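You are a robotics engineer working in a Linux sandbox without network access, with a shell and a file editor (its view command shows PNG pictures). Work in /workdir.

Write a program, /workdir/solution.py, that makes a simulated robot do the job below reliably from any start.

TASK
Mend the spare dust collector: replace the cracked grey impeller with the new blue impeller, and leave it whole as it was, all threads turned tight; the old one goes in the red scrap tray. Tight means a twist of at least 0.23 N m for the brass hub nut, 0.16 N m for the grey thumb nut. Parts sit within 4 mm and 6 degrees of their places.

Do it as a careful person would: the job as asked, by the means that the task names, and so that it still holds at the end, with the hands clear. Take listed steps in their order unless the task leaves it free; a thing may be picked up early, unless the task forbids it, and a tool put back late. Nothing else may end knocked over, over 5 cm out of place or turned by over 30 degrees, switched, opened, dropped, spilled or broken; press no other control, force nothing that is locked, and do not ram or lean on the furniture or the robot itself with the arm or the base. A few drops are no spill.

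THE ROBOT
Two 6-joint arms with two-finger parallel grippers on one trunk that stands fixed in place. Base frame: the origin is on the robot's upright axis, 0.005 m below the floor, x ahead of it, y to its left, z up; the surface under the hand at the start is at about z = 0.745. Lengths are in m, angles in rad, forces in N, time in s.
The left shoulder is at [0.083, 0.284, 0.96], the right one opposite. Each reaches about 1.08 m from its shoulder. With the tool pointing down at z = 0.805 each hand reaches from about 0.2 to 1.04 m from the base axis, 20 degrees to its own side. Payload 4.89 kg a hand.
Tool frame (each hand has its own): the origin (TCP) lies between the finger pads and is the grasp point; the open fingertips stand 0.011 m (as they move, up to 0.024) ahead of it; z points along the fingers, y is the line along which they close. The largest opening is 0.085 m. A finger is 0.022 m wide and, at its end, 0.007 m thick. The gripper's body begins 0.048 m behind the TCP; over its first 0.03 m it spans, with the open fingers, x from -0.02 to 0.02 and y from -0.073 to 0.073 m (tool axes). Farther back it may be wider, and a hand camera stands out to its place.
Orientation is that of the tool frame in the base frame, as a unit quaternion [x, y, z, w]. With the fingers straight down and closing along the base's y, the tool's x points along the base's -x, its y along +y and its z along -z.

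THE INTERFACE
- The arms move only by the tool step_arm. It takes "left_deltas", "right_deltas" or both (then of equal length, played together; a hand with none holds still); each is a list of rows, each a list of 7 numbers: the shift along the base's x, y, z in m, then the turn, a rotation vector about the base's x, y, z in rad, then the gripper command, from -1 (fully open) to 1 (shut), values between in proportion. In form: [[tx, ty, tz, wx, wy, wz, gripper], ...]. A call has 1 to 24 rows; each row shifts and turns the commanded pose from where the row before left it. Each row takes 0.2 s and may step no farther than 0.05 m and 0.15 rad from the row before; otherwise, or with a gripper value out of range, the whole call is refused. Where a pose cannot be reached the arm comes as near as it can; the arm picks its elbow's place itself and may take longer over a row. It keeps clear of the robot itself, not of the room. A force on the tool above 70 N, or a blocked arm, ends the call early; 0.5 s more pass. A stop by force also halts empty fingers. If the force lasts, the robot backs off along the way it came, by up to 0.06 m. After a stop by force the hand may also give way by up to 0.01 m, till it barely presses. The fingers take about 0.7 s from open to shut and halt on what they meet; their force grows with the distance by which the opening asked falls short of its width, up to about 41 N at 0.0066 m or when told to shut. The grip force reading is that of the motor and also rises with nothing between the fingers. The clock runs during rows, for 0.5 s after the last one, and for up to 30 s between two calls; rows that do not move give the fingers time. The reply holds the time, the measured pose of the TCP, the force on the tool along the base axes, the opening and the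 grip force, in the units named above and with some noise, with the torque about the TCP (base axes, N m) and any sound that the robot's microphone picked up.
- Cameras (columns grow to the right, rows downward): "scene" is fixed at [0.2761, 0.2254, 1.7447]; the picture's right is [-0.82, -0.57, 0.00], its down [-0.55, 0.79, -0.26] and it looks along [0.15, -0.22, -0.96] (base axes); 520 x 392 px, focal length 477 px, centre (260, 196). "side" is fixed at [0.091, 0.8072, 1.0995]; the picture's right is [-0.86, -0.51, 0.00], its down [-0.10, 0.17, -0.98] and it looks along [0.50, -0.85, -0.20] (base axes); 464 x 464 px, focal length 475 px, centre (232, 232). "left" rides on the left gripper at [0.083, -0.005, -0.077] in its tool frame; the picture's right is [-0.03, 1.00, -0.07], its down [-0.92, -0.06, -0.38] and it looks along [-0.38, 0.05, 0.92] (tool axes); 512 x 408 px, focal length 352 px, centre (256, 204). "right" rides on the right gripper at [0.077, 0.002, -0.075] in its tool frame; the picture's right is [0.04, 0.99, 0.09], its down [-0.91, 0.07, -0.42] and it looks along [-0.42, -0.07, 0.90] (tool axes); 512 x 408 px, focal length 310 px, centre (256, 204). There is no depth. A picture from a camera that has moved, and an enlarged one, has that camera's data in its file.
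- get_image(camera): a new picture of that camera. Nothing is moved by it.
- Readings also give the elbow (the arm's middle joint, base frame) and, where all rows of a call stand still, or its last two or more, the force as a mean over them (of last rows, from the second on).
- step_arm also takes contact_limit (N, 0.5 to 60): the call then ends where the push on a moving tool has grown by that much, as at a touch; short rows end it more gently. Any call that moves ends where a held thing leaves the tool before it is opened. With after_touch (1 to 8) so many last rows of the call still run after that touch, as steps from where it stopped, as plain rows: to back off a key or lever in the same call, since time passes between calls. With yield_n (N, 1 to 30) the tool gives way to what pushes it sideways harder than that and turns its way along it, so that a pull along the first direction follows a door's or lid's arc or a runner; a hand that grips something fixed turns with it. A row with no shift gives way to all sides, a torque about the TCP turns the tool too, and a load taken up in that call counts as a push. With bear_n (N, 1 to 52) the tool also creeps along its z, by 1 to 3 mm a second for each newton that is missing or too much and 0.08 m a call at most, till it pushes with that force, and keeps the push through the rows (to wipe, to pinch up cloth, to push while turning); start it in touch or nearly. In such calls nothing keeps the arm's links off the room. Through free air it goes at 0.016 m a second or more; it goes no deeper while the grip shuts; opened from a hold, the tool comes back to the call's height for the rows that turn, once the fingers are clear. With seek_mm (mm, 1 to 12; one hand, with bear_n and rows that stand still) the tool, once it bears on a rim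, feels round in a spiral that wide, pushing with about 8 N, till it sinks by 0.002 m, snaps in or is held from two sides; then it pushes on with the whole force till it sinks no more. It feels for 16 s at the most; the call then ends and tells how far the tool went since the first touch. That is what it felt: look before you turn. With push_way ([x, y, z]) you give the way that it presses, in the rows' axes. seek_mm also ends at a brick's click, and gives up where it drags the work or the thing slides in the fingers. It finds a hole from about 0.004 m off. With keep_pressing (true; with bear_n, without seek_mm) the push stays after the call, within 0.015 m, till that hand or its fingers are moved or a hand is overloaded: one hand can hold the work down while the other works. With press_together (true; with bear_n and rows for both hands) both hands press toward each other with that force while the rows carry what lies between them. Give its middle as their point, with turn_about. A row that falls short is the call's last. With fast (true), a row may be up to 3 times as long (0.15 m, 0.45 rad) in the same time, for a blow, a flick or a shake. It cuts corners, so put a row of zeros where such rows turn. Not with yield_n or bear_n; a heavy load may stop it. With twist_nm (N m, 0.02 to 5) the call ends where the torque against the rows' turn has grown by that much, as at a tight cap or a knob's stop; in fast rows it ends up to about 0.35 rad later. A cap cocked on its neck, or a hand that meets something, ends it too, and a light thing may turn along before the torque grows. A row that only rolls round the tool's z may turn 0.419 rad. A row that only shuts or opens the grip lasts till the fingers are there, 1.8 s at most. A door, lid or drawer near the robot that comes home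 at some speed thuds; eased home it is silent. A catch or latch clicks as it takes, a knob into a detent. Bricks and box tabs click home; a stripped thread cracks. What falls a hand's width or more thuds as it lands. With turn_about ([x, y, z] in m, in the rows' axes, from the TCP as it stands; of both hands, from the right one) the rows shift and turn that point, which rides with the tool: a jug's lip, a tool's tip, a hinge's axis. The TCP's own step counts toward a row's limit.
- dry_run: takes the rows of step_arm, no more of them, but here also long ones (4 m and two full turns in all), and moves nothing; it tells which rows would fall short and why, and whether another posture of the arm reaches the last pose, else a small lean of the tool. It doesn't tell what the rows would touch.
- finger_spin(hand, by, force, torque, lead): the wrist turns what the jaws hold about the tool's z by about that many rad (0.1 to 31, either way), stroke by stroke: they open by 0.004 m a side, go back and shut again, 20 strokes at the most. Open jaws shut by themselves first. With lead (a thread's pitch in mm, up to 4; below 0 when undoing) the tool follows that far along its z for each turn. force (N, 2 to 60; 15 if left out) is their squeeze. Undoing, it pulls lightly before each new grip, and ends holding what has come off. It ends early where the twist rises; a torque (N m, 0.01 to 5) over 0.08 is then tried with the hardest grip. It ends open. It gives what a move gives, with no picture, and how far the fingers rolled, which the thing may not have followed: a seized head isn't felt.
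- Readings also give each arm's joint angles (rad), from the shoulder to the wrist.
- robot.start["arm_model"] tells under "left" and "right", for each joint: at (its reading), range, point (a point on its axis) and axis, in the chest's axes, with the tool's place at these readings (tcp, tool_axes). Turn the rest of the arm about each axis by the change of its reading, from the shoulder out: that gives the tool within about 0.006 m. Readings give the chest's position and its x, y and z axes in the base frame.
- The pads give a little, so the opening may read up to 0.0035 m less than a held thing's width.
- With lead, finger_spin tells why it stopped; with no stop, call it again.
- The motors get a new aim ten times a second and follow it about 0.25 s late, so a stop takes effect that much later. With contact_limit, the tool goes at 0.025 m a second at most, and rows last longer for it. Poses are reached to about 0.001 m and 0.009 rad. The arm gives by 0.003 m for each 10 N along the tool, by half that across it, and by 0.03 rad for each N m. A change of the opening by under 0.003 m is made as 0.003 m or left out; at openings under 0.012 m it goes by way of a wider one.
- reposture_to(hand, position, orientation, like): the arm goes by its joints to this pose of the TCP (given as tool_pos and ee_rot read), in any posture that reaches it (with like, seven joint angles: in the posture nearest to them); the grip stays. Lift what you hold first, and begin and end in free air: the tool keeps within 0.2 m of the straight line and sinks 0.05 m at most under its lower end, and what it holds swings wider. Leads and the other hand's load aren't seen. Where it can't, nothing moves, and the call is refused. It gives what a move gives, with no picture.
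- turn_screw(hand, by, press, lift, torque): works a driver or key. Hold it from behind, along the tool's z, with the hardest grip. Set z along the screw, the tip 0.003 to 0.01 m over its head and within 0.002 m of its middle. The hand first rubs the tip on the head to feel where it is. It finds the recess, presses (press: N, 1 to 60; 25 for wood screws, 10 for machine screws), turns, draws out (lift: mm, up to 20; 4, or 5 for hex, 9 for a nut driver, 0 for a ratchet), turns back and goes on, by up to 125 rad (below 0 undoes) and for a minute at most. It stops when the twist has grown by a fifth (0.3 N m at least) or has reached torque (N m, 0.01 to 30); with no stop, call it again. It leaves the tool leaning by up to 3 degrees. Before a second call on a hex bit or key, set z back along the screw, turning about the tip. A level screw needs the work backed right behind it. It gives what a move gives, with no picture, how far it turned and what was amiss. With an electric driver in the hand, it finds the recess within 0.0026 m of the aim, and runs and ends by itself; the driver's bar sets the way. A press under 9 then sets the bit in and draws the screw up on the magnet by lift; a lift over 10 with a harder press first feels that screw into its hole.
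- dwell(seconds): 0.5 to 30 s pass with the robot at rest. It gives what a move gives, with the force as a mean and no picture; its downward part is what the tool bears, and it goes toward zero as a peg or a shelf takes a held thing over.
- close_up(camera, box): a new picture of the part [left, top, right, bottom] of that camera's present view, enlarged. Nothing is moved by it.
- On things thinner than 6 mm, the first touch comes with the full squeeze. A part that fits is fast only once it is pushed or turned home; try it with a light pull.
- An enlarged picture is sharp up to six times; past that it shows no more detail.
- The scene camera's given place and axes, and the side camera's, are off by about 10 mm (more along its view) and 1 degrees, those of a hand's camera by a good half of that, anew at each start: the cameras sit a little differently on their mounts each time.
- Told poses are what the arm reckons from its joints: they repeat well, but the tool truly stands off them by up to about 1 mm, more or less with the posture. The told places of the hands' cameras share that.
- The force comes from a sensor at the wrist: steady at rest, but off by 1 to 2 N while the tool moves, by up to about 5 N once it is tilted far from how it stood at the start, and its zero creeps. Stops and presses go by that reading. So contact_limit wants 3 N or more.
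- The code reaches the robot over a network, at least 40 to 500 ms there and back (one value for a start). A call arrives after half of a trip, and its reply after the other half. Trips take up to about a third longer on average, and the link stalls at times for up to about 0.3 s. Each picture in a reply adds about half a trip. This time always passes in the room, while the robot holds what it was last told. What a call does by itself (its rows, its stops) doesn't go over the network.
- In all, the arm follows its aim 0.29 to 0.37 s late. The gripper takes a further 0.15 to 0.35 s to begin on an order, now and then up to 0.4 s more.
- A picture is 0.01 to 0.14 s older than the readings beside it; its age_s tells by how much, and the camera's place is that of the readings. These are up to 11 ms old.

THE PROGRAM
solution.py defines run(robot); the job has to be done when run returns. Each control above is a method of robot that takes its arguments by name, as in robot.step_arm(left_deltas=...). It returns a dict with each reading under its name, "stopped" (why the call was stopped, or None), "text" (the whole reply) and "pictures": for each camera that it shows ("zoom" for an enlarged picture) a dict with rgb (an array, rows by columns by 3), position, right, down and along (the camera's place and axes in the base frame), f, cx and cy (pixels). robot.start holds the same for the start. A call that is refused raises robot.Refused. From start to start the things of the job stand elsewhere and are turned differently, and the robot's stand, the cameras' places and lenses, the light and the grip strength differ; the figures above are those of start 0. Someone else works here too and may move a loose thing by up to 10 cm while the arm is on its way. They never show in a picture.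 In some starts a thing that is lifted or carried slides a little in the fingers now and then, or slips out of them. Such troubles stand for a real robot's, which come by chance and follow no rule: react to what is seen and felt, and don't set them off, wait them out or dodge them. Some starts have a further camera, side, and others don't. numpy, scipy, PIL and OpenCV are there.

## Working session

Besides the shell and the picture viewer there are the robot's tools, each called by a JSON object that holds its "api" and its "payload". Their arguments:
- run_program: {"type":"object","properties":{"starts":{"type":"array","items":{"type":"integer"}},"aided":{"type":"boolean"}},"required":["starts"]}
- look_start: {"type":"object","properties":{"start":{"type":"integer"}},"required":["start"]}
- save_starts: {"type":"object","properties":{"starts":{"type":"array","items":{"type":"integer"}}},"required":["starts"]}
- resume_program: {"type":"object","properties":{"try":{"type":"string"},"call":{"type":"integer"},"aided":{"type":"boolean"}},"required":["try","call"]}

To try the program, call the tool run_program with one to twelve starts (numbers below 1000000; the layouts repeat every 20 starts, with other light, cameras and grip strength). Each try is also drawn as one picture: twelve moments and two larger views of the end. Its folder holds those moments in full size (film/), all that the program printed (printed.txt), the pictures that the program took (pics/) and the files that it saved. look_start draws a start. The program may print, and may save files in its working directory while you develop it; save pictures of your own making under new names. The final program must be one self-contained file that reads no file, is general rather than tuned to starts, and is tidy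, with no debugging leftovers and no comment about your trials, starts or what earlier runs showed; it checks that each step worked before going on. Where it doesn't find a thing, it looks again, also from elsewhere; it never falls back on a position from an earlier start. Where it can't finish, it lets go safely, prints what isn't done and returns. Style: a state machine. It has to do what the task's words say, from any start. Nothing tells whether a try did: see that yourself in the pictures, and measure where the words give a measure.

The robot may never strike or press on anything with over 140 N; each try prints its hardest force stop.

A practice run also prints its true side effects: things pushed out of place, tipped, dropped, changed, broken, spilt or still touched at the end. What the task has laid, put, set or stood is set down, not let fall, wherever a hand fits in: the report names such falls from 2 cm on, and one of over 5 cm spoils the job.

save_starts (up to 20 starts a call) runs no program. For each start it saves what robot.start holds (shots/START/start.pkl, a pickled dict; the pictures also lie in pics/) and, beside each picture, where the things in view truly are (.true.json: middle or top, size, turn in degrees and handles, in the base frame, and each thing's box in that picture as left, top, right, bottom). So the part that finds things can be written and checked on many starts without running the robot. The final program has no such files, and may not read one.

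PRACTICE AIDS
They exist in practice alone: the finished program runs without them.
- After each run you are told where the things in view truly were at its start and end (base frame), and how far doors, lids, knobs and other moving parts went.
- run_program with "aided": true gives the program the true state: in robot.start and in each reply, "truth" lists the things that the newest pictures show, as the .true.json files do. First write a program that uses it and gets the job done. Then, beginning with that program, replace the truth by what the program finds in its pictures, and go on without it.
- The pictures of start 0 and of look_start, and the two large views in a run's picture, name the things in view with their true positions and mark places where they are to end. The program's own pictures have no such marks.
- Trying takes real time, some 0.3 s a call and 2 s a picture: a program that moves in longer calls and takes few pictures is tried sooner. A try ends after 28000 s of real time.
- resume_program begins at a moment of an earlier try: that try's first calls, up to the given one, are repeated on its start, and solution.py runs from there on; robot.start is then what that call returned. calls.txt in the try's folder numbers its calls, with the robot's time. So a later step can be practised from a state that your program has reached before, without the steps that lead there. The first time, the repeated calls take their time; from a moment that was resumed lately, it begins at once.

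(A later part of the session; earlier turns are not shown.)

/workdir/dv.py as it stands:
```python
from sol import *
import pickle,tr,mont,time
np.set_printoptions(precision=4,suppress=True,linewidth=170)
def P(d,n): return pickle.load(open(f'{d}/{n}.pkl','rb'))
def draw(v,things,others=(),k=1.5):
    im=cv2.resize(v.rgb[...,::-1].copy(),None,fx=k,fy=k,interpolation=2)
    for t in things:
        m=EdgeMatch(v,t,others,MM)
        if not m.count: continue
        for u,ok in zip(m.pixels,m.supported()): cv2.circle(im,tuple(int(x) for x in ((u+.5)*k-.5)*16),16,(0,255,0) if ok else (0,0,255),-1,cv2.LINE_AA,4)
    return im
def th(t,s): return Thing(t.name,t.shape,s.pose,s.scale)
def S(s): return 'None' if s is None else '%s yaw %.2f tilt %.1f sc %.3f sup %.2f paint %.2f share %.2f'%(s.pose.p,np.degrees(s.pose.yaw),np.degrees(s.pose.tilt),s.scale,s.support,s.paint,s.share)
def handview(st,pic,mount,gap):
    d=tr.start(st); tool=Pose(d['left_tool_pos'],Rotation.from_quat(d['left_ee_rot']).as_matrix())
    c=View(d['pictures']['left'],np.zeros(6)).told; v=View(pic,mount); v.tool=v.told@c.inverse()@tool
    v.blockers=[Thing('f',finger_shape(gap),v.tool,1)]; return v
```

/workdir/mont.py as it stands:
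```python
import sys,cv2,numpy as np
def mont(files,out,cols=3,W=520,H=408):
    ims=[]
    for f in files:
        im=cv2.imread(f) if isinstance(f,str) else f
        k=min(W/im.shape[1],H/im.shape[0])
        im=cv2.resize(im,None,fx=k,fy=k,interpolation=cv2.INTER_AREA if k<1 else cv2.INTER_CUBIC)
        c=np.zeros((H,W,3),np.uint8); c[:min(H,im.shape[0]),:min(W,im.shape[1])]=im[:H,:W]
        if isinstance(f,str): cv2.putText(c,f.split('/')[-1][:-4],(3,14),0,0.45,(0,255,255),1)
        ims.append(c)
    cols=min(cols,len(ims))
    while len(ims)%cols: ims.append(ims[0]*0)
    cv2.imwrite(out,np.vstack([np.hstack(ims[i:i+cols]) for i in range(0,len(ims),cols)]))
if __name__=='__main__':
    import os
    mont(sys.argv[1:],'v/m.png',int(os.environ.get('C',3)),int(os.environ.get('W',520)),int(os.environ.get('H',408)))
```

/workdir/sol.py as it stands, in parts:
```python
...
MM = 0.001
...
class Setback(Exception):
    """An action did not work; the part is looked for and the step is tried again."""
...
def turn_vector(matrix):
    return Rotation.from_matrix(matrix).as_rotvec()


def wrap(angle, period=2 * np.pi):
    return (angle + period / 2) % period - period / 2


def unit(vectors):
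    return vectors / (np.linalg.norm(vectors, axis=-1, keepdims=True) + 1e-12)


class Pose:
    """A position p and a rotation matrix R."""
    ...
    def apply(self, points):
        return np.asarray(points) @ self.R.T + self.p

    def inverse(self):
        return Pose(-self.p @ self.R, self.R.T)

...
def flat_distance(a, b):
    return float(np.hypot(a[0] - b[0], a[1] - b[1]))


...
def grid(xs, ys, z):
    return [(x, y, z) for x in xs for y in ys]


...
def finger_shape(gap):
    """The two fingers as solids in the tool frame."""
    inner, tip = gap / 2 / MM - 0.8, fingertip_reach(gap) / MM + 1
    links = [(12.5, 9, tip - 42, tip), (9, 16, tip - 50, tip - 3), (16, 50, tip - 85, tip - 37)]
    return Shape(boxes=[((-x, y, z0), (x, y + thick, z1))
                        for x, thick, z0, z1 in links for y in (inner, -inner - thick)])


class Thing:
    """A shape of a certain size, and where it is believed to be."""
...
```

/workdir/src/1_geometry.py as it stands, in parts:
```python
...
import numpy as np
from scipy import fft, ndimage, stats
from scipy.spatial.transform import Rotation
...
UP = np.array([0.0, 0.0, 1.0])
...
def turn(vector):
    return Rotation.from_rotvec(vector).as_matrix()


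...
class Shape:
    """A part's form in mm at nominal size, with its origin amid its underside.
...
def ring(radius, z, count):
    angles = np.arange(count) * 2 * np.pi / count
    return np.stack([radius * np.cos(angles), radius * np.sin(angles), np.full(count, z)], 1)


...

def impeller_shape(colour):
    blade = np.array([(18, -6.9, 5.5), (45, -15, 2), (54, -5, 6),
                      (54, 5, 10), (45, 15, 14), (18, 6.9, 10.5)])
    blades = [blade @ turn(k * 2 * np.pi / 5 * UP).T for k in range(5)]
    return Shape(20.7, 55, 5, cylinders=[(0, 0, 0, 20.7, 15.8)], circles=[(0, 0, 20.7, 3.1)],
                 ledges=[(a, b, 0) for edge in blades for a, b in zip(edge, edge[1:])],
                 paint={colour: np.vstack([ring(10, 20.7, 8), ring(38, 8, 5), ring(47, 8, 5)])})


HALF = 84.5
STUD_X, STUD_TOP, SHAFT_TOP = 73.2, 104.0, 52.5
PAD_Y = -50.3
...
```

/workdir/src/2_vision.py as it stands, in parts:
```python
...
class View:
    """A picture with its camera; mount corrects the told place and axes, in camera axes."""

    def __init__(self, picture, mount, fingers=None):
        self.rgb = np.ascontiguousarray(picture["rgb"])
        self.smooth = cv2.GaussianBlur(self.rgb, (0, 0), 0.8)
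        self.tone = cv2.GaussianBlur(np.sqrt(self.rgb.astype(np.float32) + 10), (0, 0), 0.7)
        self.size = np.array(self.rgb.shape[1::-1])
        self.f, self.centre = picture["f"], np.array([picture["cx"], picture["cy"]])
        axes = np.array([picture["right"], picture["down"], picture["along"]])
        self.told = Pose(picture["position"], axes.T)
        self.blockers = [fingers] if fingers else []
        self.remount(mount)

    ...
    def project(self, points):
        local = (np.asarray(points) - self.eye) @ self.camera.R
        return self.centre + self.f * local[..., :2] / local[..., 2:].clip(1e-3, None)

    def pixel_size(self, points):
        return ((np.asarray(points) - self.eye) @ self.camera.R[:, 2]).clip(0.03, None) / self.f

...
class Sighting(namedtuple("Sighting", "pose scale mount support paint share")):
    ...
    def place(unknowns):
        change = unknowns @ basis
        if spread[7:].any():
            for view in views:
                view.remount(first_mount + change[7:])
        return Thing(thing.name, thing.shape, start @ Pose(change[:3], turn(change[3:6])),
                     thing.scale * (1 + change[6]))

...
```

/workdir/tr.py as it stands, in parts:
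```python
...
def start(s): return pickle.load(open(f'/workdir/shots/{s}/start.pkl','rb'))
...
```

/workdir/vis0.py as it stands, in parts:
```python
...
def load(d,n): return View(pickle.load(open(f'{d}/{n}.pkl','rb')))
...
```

View /workdir/v/m.png

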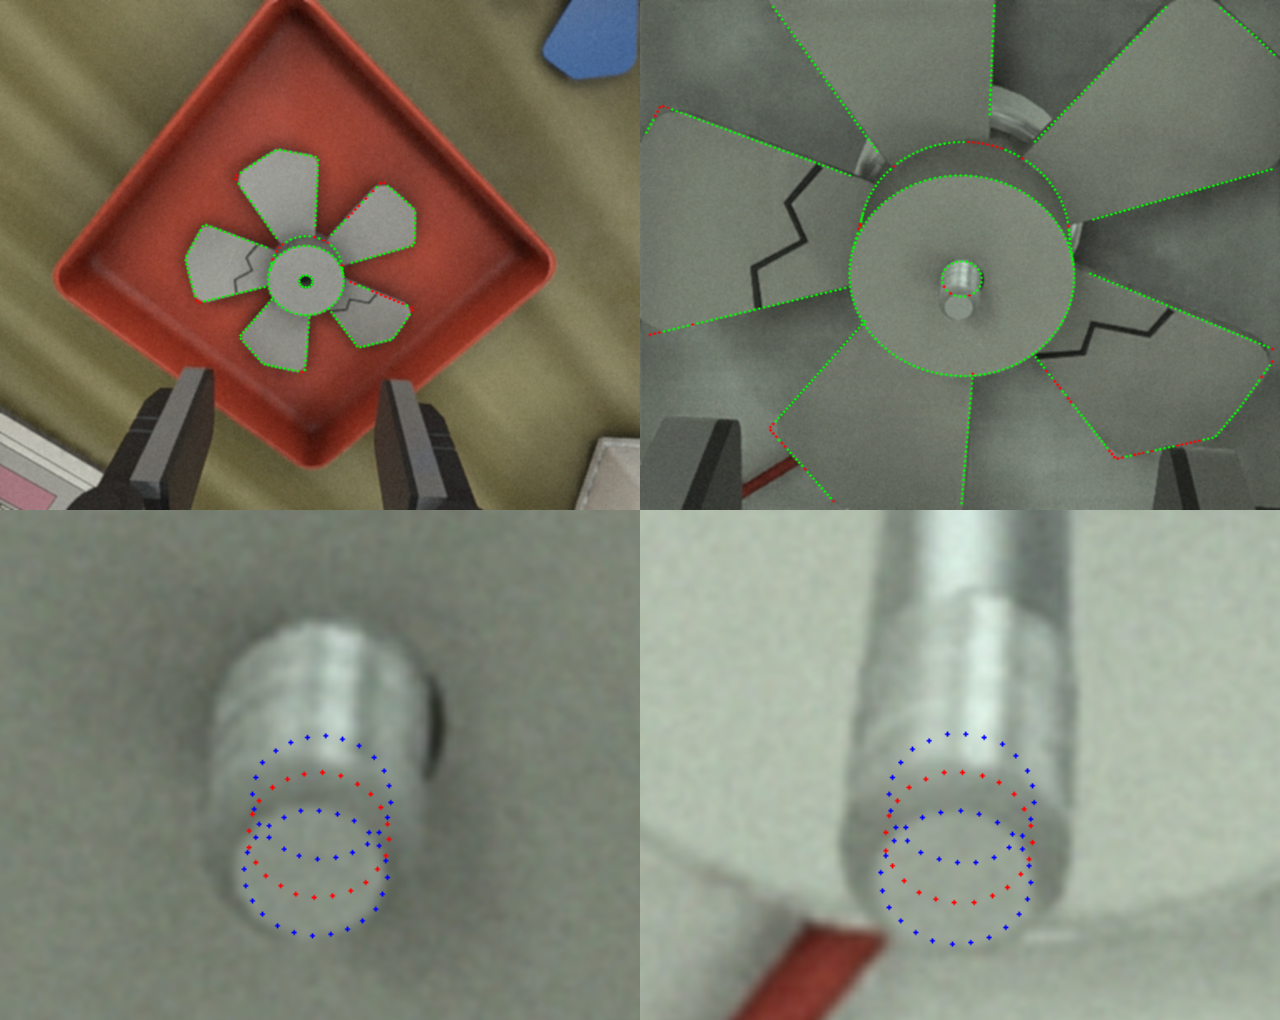

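```bash
cd /workdir; python3 - <<'E'
s=open('src/1_geometry.py').read()
a=s.index("def impeller_shape"); b=s.index("HALF = 84.5")
s=s[:a]+'''def impeller_shape(colour):
    corners = [(17.5, -8.5), (46, -17.3), (54.1, -2.4), (52.4, 4.8), (48.2, 17.1), (17.5, 8.3)]
    blade = np.array([(x, y, 7.9 + 0.23 * y) for x, y in corners])
    blades = [blade @ turn(k * 2 * np.pi / 5 * UP).T for k in range(5)]
    return Shape(20.8, 55, 5, cylinders=[(0, 0, 8, 20.8, 15.9)], circles=[(0, 0, 20.8, 2.85)],
                 ledges=[(a, b, 0) for edge in blades for a, b in zip(edge, edge[1:])],
                 paint={colour: np.vstack([ring(13, 20.8, 8), ring(38, 8, 5), ring(47, 8, 5)])})


'''+s[b:]
s=s.replace("73.2, 104.0, 52.5","73.2, 104.0, 52.0")
s=s.replace("from scipy import fft, ndimage, stats","from scipy import fft, ndimage, optimize")
open('src/1_geometry.py','w').write(s)
E
ls runs/009_start20/pics | head -8; cat runs/009_start20/pics/$(ls runs/009_start20/pics | grep left | grep json | head -1); echo; head -20 runs/009_start20/calls.txt | cut -c1-200; sed -n '/^def settle/,/^def run/p' runs/009_start20/solution.py; python3 - <<'E'
import pickle
p=pickle.load(open('/workdir/runs/009_start20/cal1.pkl','rb')); print({k:v for k,v in p.items() if k not in('rgb','truth')}); print(p['truth'][0])
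d=pickle.load(open('/workdir/shots/0/start.pkl','rb')); print(d.keys())
E
```

```text
000_left.json
000_left.png
000_right.json
000_right.png
000_scene.json
000_scene.png
000_side.json
000_side.png
{"position": [0.4071, 0.3697, 1.1023], "right": [-0.0568, 0.998, -0.0302], "down": [0.8962, 0.0644, 0.4391], "along": [0.4401, -0.002, -0.898], "f": 323.1, "cx": 256.0, "cy": 204.0, "age_s": 0.023}
1 1.8 s step_arm
2 5.3 s step_arm
3 6.7 s step_arm
4 9.2 s step_arm
5 9.3 s get_image
6 12.8 s step_arm
7 14.0 s step_arm
8 14.9 s step_arm
9 16.1 s step_arm
10 16.1 s get_image
11 17.5 s step_arm
12 18.4 s step_arm
13 19.6 s step_arm
14 19.6 s get_image
15 21.4 s step_arm
16 22.3 s step_arm
17 23.4 s step_arm
18 23.5 s get_image
19 24.9 s step_arm
20 26.6 s step_arm
def settle(a,goal,n=4):
    for i in range(n):
        e=np.array(goal[:2])-a.pos()[:2]
        if np.linalg.norm(e)<0.00035: break
        a.rows([[*e,0,0,0,0,a.g]])
def unscrew(a,w):
    a.roll(-2.9-a.j6())
    for i in range(12):
        a.grip(0)
        if i>=6:
            if not a.move(z=a.p[2]+0.006,step=0.002,contact_limit=3): break
        a.roll(5.8,0.00092)
        a.grip(w); a.roll(-5.8)
def put(a,xy,z,w,yaw=None):
    if a.move(*xy[:2],yaw=yaw,step=0.03): a.show('CARRY STOP')
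    if a.move(z=z+0.01): a.show('CARRY STOP')
    a.move(z=z-0.01,step=0.002,contact_limit=3); a.show('put'); a.grip(w)
def curve(a,w,mode):
    a.roll(0-a.j6()); a.move(still=4); a.show('zero'); a.grip(0); a.move(still=3); a.show('grip')
    for i in range(8):
        a.roll(0.03,still=3); a.show('undo %d'%i)
    a.roll(2,0.0003); T(a.pic(),'nut,case')
    a.move(z=a.p[2]-0.003,still=3); a.show('press')
    if mode=='steps':
        a.roll(-1.6,-0.0003)
        for i in range(45):
            a.roll(-0.06,still=2); a.show('tight %d'%i)
            if i%5==4: T(a.pic(),'nut,case,crack')
    else:
        for lim in (0.1,0.1,0.1):
            a.roll(-2.4,wstep=0.1,twist_nm=lim); a.show('twist'); a.move(still=4); a.show('after'); T(a.pic(),'nut,case,crack')
    a.move(z=a.p[2]+0.003); a.grip(w); a.move(still=4); a.show('open'); T(a.pic(),'nut,case')
def run(robot):
{'position': array([0.55  , 0.0505, 1.1226]), 'right': array([-0.792 ,  0.6099, -0.0266]), 'down': array([0.5387, 0.7187, 0.4397]), 'along': array([ 0.2874,  0.3338, -0.8978]), 'f': 323.1, 'cx': 256.0, 'cy': 204.0, 'age_s': 0.043, 'read': {'stopped': None, 'text': 'taken', 'taken': ''}}
{'name': 'spare dust collector case', 'centre': [0.53, 0.168, 0.797], 'size': [0.169, 0.169, 0.104], 'yaw': -41.0, 'tilt': 0, 'foot_top_z': [0.745, 0.849]}
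dict_keys(['stopped', 'text', 't', 'left_tool_pos', 'left_ee_rot', 'left_ft_force', 'left_ft_torque', 'left_finger_gap', 'left_gripper_force', 'left_joint angles', 'left_elbow', 'right_tool_pos', 'right_ee_rot', 'right_ft_force', 'right_ft_torque', 'right_finger_gap', 'right_gripper_force', 'right_joint angles', 'right_elbow', 'chest position', 'chest axes', 'pictures', 'arm_model'])
```

```bash
cd /workdir; cut -c1-260 runs/009_start21/log.txt | head -60
```

```text
    T spare dust collector case [0.436, 0.116, 0.799] [0.174, 0.174, 0.107] -94.0 0 [0.746, 0.853]
away t 8.9 [0.3001, 0.7196, 1.1301] err [ 0.1 -0.4  0.1] rot [-0.1 -0.1  0.1] F [0.2, -0.6, 0.0] T [0.1, 0.02, 0.04] gap 0.0851 gf 0.1 j6 -1.251
touch t 40.7 [0.4361, 0.1161, 0.8673] err [0.1 0.1 0. ] rot [ 0.1 -0.1 -0. ] F [0.1, -0.2, 0.3] T [0.03, 0.01, 0.03] gap 0.0205 gf 0.1 j6 0.33
     stopped in row 7 (left hand): the force on the tool changed by as much as was asked
zero t 52.0 [0.4412, 0.1917, 0.8692] err [-0.   0.7 -0.1] rot [ 0.1 -0.1 -0.2] F [-0.2, -0.3, 0.0] T [0.06, -0.03, 0.03] gap 0.0365 gf 0.1 j6 -0.002
grip t 55.2 [0.441, 0.1909, 0.8694] err [-0.2 -0.1  0.1] rot [-0.1 -0.2 -0.2] F [0.5, -5.7, -0.1] T [0.37, 0.0, -0.12] gap 0.0227 gf 73.8 j6 -0.002
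undo 0 t 56.8 [0.441, 0.1909, 0.8693] err [-0.2 -0.1  0. ] rot [-0.1 -0.2 -0.1] F [1.8, -4.0, -0.7] T [0.33, 0.2, -0.08] gap 0.0227 gf 74.1 j6 0.03
undo 1 t 58.3 [0.4409, 0.1909, 0.8692] err [-0.3 -0.1 -0.1] rot [-0.1 -0.1 -0.1] F [0.9, -3.8, -0.2] T [0.53, 0.06, -0.09] gap 0.0227 gf 73.7 j6 0.058
undo 2 t 59.8 [0.441, 0.1908, 0.8692] err [-0.2 -0.2 -0.1] rot [ 0.1 -0.1  0.1] F [-0.8, -0.8, 0.5] T [0.69, -0.05, -0.02] gap 0.0227 gf 74.0 j6 0.096
undo 3 t 61.4 [0.4409, 0.1907, 0.8692] err [-0.3 -0.3 -0.1] rot [ 0.2 -0.  -0. ] F [-1.7, 2.0, 1.9] T [-0.41, -0.19, 0.13] gap 0.0227 gf 73.4 j6 0.124
undo 4 t 62.9 [0.4409, 0.1907, 0.8692] err [-0.3 -0.3 -0.1] rot [ 0.2 -0.  -0.2] F [3.1, -2.8, -0.5] T [0.1, 0.24, -0.03] gap 0.0227 gf 73.4 j6 0.15
undo 5 t 64.4 [0.4409, 0.1907, 0.8692] err [-0.3 -0.3 -0.1] rot [ 0.2 -0.  -0. ] F [2.3, -3.5, -0.3] T [0.33, 0.12, -0.05] gap 0.0227 gf 73.7 j6 0.182
undo 6 t 66.0 [0.4409, 0.1907, 0.8692] err [-0.3 -0.3 -0.1] rot [ 0.2 -0.   0.1] F [2.2, -2.7, 0.5] T [0.12, 0.21, 0.02] gap 0.0227 gf 73.8 j6 0.215
undo 7 t 67.5 [0.4409, 0.1907, 0.8692] err [-0.3 -0.3 -0.1] rot [ 0.2  0.  -0.1] F [-0.4, -4.2, -0.3] T [0.25, -0.03, 0.01] gap 0.0227 gf 73.7 j6 0.239
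    T spare dust collector case [0.436, 0.116, 0.799] [0.174, 0.174, 0.107] -94.0 0 [0.746, 0.853]
    T grey thumb nut [0.442, 0.191, 0.85] [0.023, 0.023, 0.013] 36.0 0 [0.843, 0.856]
    T grey thumb nut [0.431, 0.041, 0.849] [0.023, 0.023, 0.013] -94.0 0 [0.843, 0.856]
press t 70.8 [0.4421, 0.1904, 0.8695] err [ 0.9 -0.6  2.9] rot [-0.3  0.2  0.4] F [1.5, -3.2, 7.3] T [-0.02, 0.09, 0.01] gap 0.0227 gf 74.0 j6 2.244
twist t 76.1 [0.4408, 0.1909, 0.8691] err [-0.4 -0.1  2.5] rot [ 0.4  0.2 -0. ] F [0.6, -3.1, -0.3] T [0.63, -0.08, -0.08] gap 0.0227 gf 73.8 j6 0.096
     stopped in row 23 (left hand): the torque grew by the amount asked; the commanded pose is now the measured one
after t 77.9 [0.4408, 0.1909, 0.8691] err [-0.4 -0.1  2.5] rot [0.4 0.2 0.1] F [1.3, -3.0, 0.1] T [0.61, 0.08, -0.08] gap 0.0227 gf 74.1 j6 0.098
    T spare dust collector case [0.436, 0.116, 0.799] [0.174, 0.174, 0.107] -94.0 0 [0.746, 0.853]
    T grey thumb nut [0.442, 0.191, 0.849] [0.023, 0.023, 0.013] -87.0 0 [0.843, 0.856]
    T grey thumb nut [0.431, 0.041, 0.849] [0.023, 0.023, 0.013] -94.0 0 [0.843, 0.856]
twist t 79.3 [0.4409, 0.1911, 0.869] err [-0.3  0.1  2.4] rot [ 0.1  0.1 -0. ] F [-0.2, -1.5, 0.7] T [0.79, -0.11, -0.13] gap 0.0227 gf 74.1 j6 -0.101
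     stopped in row 4 (left hand): the torque grew by the amount asked; the commanded pose is now the measured one
after t 81.0 [0.4409, 0.1911, 0.8689] err [-0.3  0.1  2.3] rot [0.2 0.2 0.6] F [-2.2, 0.1, 2.6] T [0.64, -0.09, 0.06] gap 0.0227 gf 73.5 j6 -0.093
    T spare dust collector case [0.436, 0.116, 0.799] [0.174, 0.174, 0.107] -94.0 0 [0.746, 0.853]
    T grey thumb nut [0.442, 0.191, 0.849] [0.023, 0.023, 0.013] -98.0 0 [0.843, 0.856]
    T grey thumb nut [0.431, 0.041, 0.849] [0.023, 0.023, 0.013] -94.0 0 [0.843, 0.856]
twist t 82.2 [0.4409, 0.1912, 0.8688] err [-0.3  0.2  2.2] rot [ 0.   0.2 -0. ] F [1.4, 1.0, 0.2] T [-0.62, 0.26, -0.26] gap 0.0227 gf 73.4 j6 -0.195
     stopped in row 3 (left hand): the torque grew by the amount asked; the commanded pose is now the measured one
after t 84.0 [0.4409, 0.1912, 0.8687] err [-0.3  0.2  2.1] rot [-0.1  0.2  1.1] F [0.1, -1.5, -0.1] T [0.83, -0.2, 0.04] gap 0.0227 gf 73.7 j6 -0.18
    T spare dust collector case [0.436, 0.116, 0.799] [0.174, 0.174, 0.107] -94.0 0 [0.746, 0.853]
    T grey thumb nut [0.442, 0.191, 0.849] [0.023, 0.023, 0.013] -102.0 0 [0.843, 0.856]
    T grey thumb nut [0.431, 0.041, 0.849] [0.023, 0.023, 0.013] -94.0 0 [0.843, 0.856]
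open t 88.5 [0.4407, 0.1912, 0.8687] err [-0.5  0.2 -0.9] rot [-0.1  0.2  1.2] F [-0.1, -0.9, -0.1] T [0.12, 0.0, 0.02] gap 0.0346 gf 0.0 j6 -0.178
    T spare dust collector case [0.436, 0.116, 0.799] [0.174, 0.174, 0.107] -94.0 0 [0.746, 0.853]
    T grey thumb nut [0.441, 0.191, 0.849] [0.023, 0.023, 0.013] -102.0 0 [0.843, 0.856]
    T grey thumb nut [0.431, 0.041, 0.849] [0.023, 0.023, 0.013] -94.0 0 [0.843, 0.856]
zero t 96.1 [0.4308, 0.0412, 0.8712] err [0.  0.2 1.9] rot [0.1 0.2 1.1] F [0.0, -0.2, 0.1] T [0.03, -0.01, 0.04] gap 0.0346 gf 0.0 j6 0.003
grip t 99.2 [0.4306, 0.041, 0.8712] err [-0.2 -0.   1.9] rot [-0.2  0.4  1.2] F [-2.6, -4.5, -0.4] T [0.42, -0.19, -0.11] gap 0.023 gf 73.6 j6 0.002
undo 0 t 100.7 [0.4306, 0.0409, 0.8711] err [-0.2 -0.1  1.8] rot [-0.1  0.5  1.1] F [-1.2, -4.1, -0.5] T [0.52, -0.14, -0.1] gap 0.023 gf 73.5 j6 0.03
undo 1 t 102.2 [0.4306, 0.041, 0.8711] err [-0.2 -0.   1.8] rot [-0.1  0.4  1. ] F [-0.9, -1.6, 0.4] T [0.71, -0.24, -0.07] gap 0.023 gf 74.3 j6 0.056
undo 2 t 103.7 [0.4304, 0.0409, 0.8711] err [-0.4 -0.1  1.8] rot [-0.2  0.2  1. ] F [-0.9, 3.5, 2.3] T [-0.35, 0.14, 0.12] gap 0.023 gf 73.6 j6 0.087
undo 3 t 105.3 [0.4304, 0.0408, 0.8711] err [-0.4 -0.2  1.8] rot [0.  0.2 0.7] F [-0.7, -1.4, 0.9] T [-0.34, 0.22, 0.07] gap 0.023 gf 73.8 j6 0.115
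undo 4 t 106.8 [0.4304, 0.0409, 0.871] err [-0.4 -0.1  1.7] rot [-0.1  0.2  1.1] F [-0.5, -3.2, -0.3] T [0.32, -0.1, -0.04] gap 0.023 gf 73.8 j6 0.15
undo 5 t 108.3 [0.4305, 0.0409, 0.871] err [-0.3 -0.1  1.7] rot [-0.3  0.4  0.8] F [0.6, 0.5, -0.1] T [-0.25, 0.13, 0.0] gap 0.023 gf 73.6 j6 0.175
undo 6 t 109.9 [0.4304, 0.0409, 0.8711] err [-0.4 -0.1  1.8] rot [-0.2  0.3  0.8] F [0.3, 0.9, -0.2] T [-0.23, 0.15, -0.03] gap 0.023 gf 73.8 j6 0.206
undo 7 t 111.4 [0.4304, 0.0409, 0.8711] err [-0.4 -0.1  1.8] rot [-0.3  0.3  0.9] F [0.4, 0.4, 0.0] T [-0.23, 0.07, -0.01] gap 0.023 gf 74.1 j6 0.234
    T spare dust collector case [0.436, 0.116, 0.799] [0.174, 0.174, 0.107] -94.0 0 [0.746, 0.853]
    T grey thumb nut [0.441, 0.191, 0.849] [0.023, 0.023, 0.013] -102.0 0 [0.843, 0.856]
    T grey thumb nut [0.431, 0.041, 0.85] [0.023, 0.023, 0.013] 35.0 0 [0.843, 0.856]
press t 114.8 [0.4309, 0.0396, 0.8715] err [ 0.1 -1.4  4.9] rot [-0.4 -0.4  1.5] F [-2.0, -2.6, 6.7] T [0.09, -0.29, 0.02] gap 0.023 gf 73.7 j6 2.248
tight 0 t 117.8 [0.4304, 0.0404, 0.8712] err [-0.4 -0.6  4.9] rot [0.1 0.2 1.4] F [-0.9, -2.4, 7.2] T [0.11, 0.08, 0.03] gap 0.023 gf 73.8 j6 0.588
tight 1 t 119.2 [0.4304, 0.0404, 0.8712] err [-0.4 -0.6  4.9] rot [0.1 0.2 1.5] F [-0.9, -2.2, 7.0] T [0.09, 0.12, 0.04] gap 0.023 gf 73.7 j6 0.529
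tight 2 t 120.5 [0.4304, 0.0404, 0.8712] err [-0.4 -0.6  4.9] rot [0.1 0.2 1.3] F [-1.1, -2.3, 7.2] T [0.12, 0.08, 0.03] gap 0.023 gf 73.7 j6 0.466
tight 3 t 121.8 [0.4304, 0.0405, 0.8711] err [-0.4 -0.5  4.8] rot [0.1 0.1 1.6] F [-0.9, -2.4, 6.9] T [0.11, 0.09, 0.03] gap 0.023 gf 73.9 j6 0.412
tight 4 t 123.1 [0.4304, 0.0405, 0.8711] err [-0.4 -0.5  4.8] rot [0.2 0.1 1.4] F [-1.4, -2.7, 7.1] T [0.17, 0.03, 0.03] gap 0.023 gf 73.1 j6 0.351
    T spare dust collector case [0.436, 0.116, 0.799] [0.174, 0.174, 0.107] -94.0 0 [0.746, 0.853]
```

```bash
cd /workdir; for s in 21 27 36; do echo == $s; grep -E "^(tight|press|zero|open)" runs/009_start$s/log.txt | tail -47 | sed -E 's/^(\w+ ?[0-9]*) t \S+ \[\S+ \S+ (\S+)\].*F (\[.*\]) T (\[.*\]) gap.*j6 (.*)/\2 \3 \4 \5/' | awk 'NR>6 && NR<34' | tr -d '[],' | awk '{printf "%s Fz%s Tz%s | ", $1,$4,$7} END{print ""}'; done
```

```text
== 21
0.8711 Fz6.7 Tz0.03 | 0.8711 Fz7.4 Tz0.09 | 0.871 Fz7.1 Tz-0.03 | 0.871 Fz6.1 Tz0.0 | 0.8709 Fz7.3 Tz-0.05 | 0.871 Fz6.1 Tz-0.12 | 0.8709 Fz4.0 Tz0.14 | 0.8708 Fz3.9 Tz-0.1 | 0.8707 Fz4.6 Tz0.29 | 0.8707 Fz6.3 Tz0.19 | 0.8706 Fz5.6 Tz0.22 | 0.8705 Fz3.2 Tz0.38 | 0.8701 Fz3.9 Tz0.48 | 0.8701 Fz6.6 Tz0.22 | 0.87 Fz4.7 Tz0.53 | 0.8699 Fz4.1 Tz0.48 | 0.8699 Fz8.3 Tz0.36 | 0.8698 Fz6.4 Tz0.55 | 0.8698 Fz2.8 Tz0.61 | 0.8698 Fz3.2 Tz0.82 | 0.8697 Fz5.3 Tz0.7 | 0.8697 Fz4.4 Tz0.69 | 0.8696 Fz4.1 Tz0.67 | 0.8696 Fz3.7 Tz0.91 | 0.8696 Fz4.7 Tz0.88 | 0.8696 Fz2.2 Tz0.87 | 0.8695 Fz3.2 Tz0.77 | 
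== 27
0.816 Fz7.4 Tz0.02 | 0.8159 Fz7.3 Tz0.06 | 0.8159 Fz7.0 Tz0.09 | 0.8159 Fz7.5 Tz0.16 | 0.8159 Fz7.3 Tz0.17 | 0.8159 Fz7.0 Tz0.27 | 0.8158 Fz6.8 Tz0.26 | 0.8158 Fz6.7 Tz0.27 | 0.8158 Fz6.4 Tz0.3 | 0.8157 Fz5.4 Tz0.42 | 0.8156 Fz3.0 Tz0.46 | 0.8156 Fz3.5 Tz0.47 | 0.8155 Fz3.6 Tz0.56 | 0.8155 Fz4.2 Tz0.49 | 0.8153 Fz3.6 Tz0.41 | 0.8152 Fz4.5 Tz0.32 | 0.8152 Fz3.4 Tz0.23 | 0.8151 Fz4.4 Tz0.2 | 0.815 Fz3.8 Tz0.28 | 0.8149 Fz4.4 Tz0.42 | 0.8149 Fz4.6 Tz0.41 | 0.8148 Fz2.9 Tz0.37 | 0.8147 Fz3.0 Tz0.36 | 0.8145 Fz1.8 Tz0.27 | 0.8144 Fz4.1 Tz0.35 | 0.8144 Fz4.1 Tz0.5 | 0.8143 Fz4.3 Tz0.52 | 
== 36
0.8626 Fz3.0 Tz0.0 | 0.8624 Fz3.9 Tz0.04 | 0.8624 Fz3.2 Tz0.05 | 0.8623 Fz2.7 Tz0.06 | 0.8623 Fz3.8 Tz0.02 | 0.8622 Fz2.8 Tz0.02 | 0.8622 Fz3.9 Tz0.09 | 0.8622 Fz3.6 Tz0.13 | 0.8622 Fz1.9 Tz0.28 | 0.8622 Fz3.5 Tz0.31 | 0.8621 Fz5.2 Tz0.26 | 0.8621 Fz4.8 Tz0.26 | 0.862 Fz4.2 Tz0.5 | 0.862 Fz4.5 Tz0.43 | 0.862 Fz5.2 Tz0.43 | 0.8618 Fz3.4 Tz0.52 | 0.8618 Fz4.9 Tz0.39 | 0.8617 Fz3.6 Tz0.3 | 0.8616 Fz3.7 Tz0.13 | 0.8615 Fz3.7 Tz0.22 | 0.8615 Fz2.2 Tz0.44 | 0.8614 Fz3.2 Tz0.46 | 0.8613 Fz2.2 Tz0.41 | 0.8612 Fz2.8 Tz0.38 | 0.8611 Fz2.5 Tz0.26 | 0.861 Fz4.5 Tz0.18 | 0.8609 Fz2.4 Tz0.33 | 
```

```bash
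cd /workdir; cat > src/3_arm.py <<'E'
# --------------------------------------------------------------------------- arm

DOWN = np.diag([-1.0, 1.0, -1.0])
WIDE_OPEN, SHUT = 0.085, 0.0
ROWS_PER_CALL = 24
WRIST_RANGE = 2.9
TOUCH = 3.0

HAND_OUTLINE = MM * np.array(
    grid((-12, 12), (-25, 0, 25), -24) + grid((-20, 20), (-65, -40, 40, 65), 20)
    + grid((-110, -80, -50), (-40, 0, 40), 50) + list(ring(60, 110, 10)))


class Arm:
    """One arm with its gripper and camera.

    Its poses have their origin at the TCP and z up along the hand; the fingers close
    along y and the camera sits toward -x.
    """

    def __init__(self, robot, side):
        self.robot, self.side = robot, side
        self.sign = 1 if side == "left" else -1
        self.shoulder = np.array([0.06, 0.42 * self.sign])
        self.reply = robot.start
        self.aim, self.opening = self.pose, WIDE_OPEN
        self.mount, self.calibrated = np.zeros(6), False
        self.lens = None

    def read(self, name):
        return np.array(self.reply[f"{self.side}_{name}"])

    @property
    def pose(self):
        axes = Rotation.from_quat(self.read("ee_rot")).as_matrix()
        return Pose(self.read("tool_pos"), axes @ DOWN)

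    @property
    def gap(self):
        return float(self.read("finger_gap"))

    def reaches(self, point, margin=0.0):
        return 0.24 + margin < flat_distance(point, self.shoulder) < 0.905 - margin

    def within_reach(self, point):
        way = point[:2] - self.shoulder
        return np.array([*self.shoulder + unit(way) * np.clip(np.hypot(*way), 0.28, 0.86), point[2]])

    def heading(self, point):
        x, y = point[:2] - self.shoulder
        return np.arctan2(y, x) + self.sign * np.arcsin(min(1, 0.135 / np.hypot(x, y)))

    def wrist(self, pose):
        return wrap(pose.yaw - self.heading(pose.p))

    def with_wrist(self, point, angle):
        return Pose(point, yaw=self.heading(point) + angle)

    def outline(self, pose):
        """Points on the underside of the hand and of the wrist's housing."""
        housing = MM * (np.vstack([ring(60, 180, 8), 180 * UP]) + (-100, -127 * self.sign, 0))
        return np.vstack([pose.apply(HAND_OUTLINE), self.with_wrist(pose.p, 0).apply(housing)])

    def path(self, start, goal, stride=0.045, swing=0.14):
        """Poses from start to goal, turning the way that the wrist's range allows."""
        spin = self.wrist(goal) + self.heading(goal.p) - self.wrist(start) - self.heading(start.p)
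        tip = turn_vector(goal.R @ (turn(spin * UP) @ start.R).T)
        count = int(np.ceil(max(1, np.linalg.norm(goal.p - start.p) / stride,
                                (abs(spin) + np.linalg.norm(tip)) / swing)))
        return [Pose(start.p + t * (goal.p - start.p), turn(t * tip) @ turn(t * spin * UP) @ start.R)
                for t in np.linspace(0, 1, count + 1)]

    def row(self, shift=(0, 0, 0), rotation=(0, 0, 0)):
        return [float(value) for value in (*shift, *rotation, 1 - 2 * self.opening / WIDE_OPEN)]

    def play(self, rows, **limits):
        """Send the rows; tell whether something stopped them."""
        for first in range(0, len(rows), ROWS_PER_CALL):
            batch = rows[first:first + ROWS_PER_CALL]
            self.reply = self.robot.step_arm(**{f"{self.side}_deltas": batch}, **limits)
            if self.reply["stopped"]:
                self.aim = self.pose
                return True
            for row in batch:
                self.aim = Pose(self.aim.p + row[:3], turn(row[3:6]) @ self.aim.R)
        return False

    def glide(self, goal, stride, pause=0, **limits):
        poses = self.path(self.aim, goal, stride)
        rows = [self.row(b.p - a.p, turn_vector(b.R @ a.R.T)) for a, b in zip(poses, poses[1:])]
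        return self.play(rows + pause * [self.row()], **limits)

    def move(self, goal, stride=0.045, pause=0):
        if self.glide(goal, stride, pause):
            raise Setback(f"the {self.side} arm was stopped: {self.reply['stopped']}")

    def feel(self, goal, force=TOUCH, stride=0.004):
        """Go slowly toward goal; tell whether the hand met something."""
        return self.glide(goal, stride, contact_limit=force)

    def settle(self, goal, tolerance=0.3 * MM, lever=0.0):
        """Go to goal and correct until points within lever of the TCP are in place."""
        self.move(goal)
        for _ in range(5):
            shift, tip = self.pose.p - goal.p, turn_vector(self.pose.R @ goal.R.T)
            if np.hypot(*shift[:2]) + lever * abs(tip[2]) / 2 < tolerance and abs(shift[2]) < 0.8 * MM:
                return
            self.aim = Pose(goal.p + 0.7 * shift, turn(0.7 * tip) @ goal.R)
            self.move(goal)

    def grip(self, opening):
        if opening != self.opening:
            self.opening = opening
            self.play([self.row()])

    def roll(self, angle, rise=0.0, swing=0.41, pause=0, **limits):
        """Turn about the hand's own axis; tell whether something stopped it."""
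        count = max(1, int(np.ceil(abs(angle) / swing)))
        row = self.row(rise / count * UP, angle / count * self.aim.R[:, 2])
        return self.play(count * [row] + pause * [self.row()], **limits)

    def roll_to(self, wrist):
        angle = wrist - self.wrist(self.aim)
        if abs(angle) > 0.3 and self.roll(angle):
            raise Setback(f"the {self.side} wrist was stopped: {self.reply['stopped']}")

    def twist(self, samples):
        """The mean torque with which the hand turns its load clockwise."""
        torques = [self.read("ft_torque")[2]]
        for _ in range(samples - 1):
            self.reply = self.robot.dwell(seconds=0.5)
            torques.append(self.read("ft_torque")[2])
        return float(np.mean(torques))

    def look(self):
        view = View(self.robot.get_image(camera=self.side)["pictures"][self.side], self.mount)
        self.lens = self.lens or self.pose.inverse() @ view.told
        view.hand = view.told @ self.lens.inverse()
        view.blockers = [Thing("fingers", finger_shape(self.gap), view.hand @ Pose(R=DOWN), 1.0)]
        return view

    def zoom(self, view, point, radius):
        """An enlarged picture of what lies within radius of a point of the present view."""
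        half = max(radius / float(view.pixel_size(point)), 45)
        middle = np.clip(view.project(point), half, view.size - half)
        box = [int(value) for value in (*(middle - half).clip(0), *np.minimum(middle + half, view.size))]
        picture = self.robot.close_up(camera=self.side, box=box)["pictures"]["zoom"]
        enlarged = View(picture, self.mount)
        enlarged.hand, enlarged.blockers = view.hand, view.blockers
        return enlarged


E
python3 - <<'E'
s=open('/workdir/src/2_vision.py').read()
s=s.replace("def __init__(self, picture, mount, fingers=None):","def __init__(self, picture, mount):")
s=s.replace("self.blockers = [fingers] if fingers else []","self.hand, self.blockers = None, []")
open('/workdir/src/2_vision.py','w').write(s)
E
C=5 W=390 H=294 python3 mont.py shots/{2,3,5,8,10,13,15,18,26,29,31,33,37,39,14}/pics/000_scene.png
```

```text
(no output)
```

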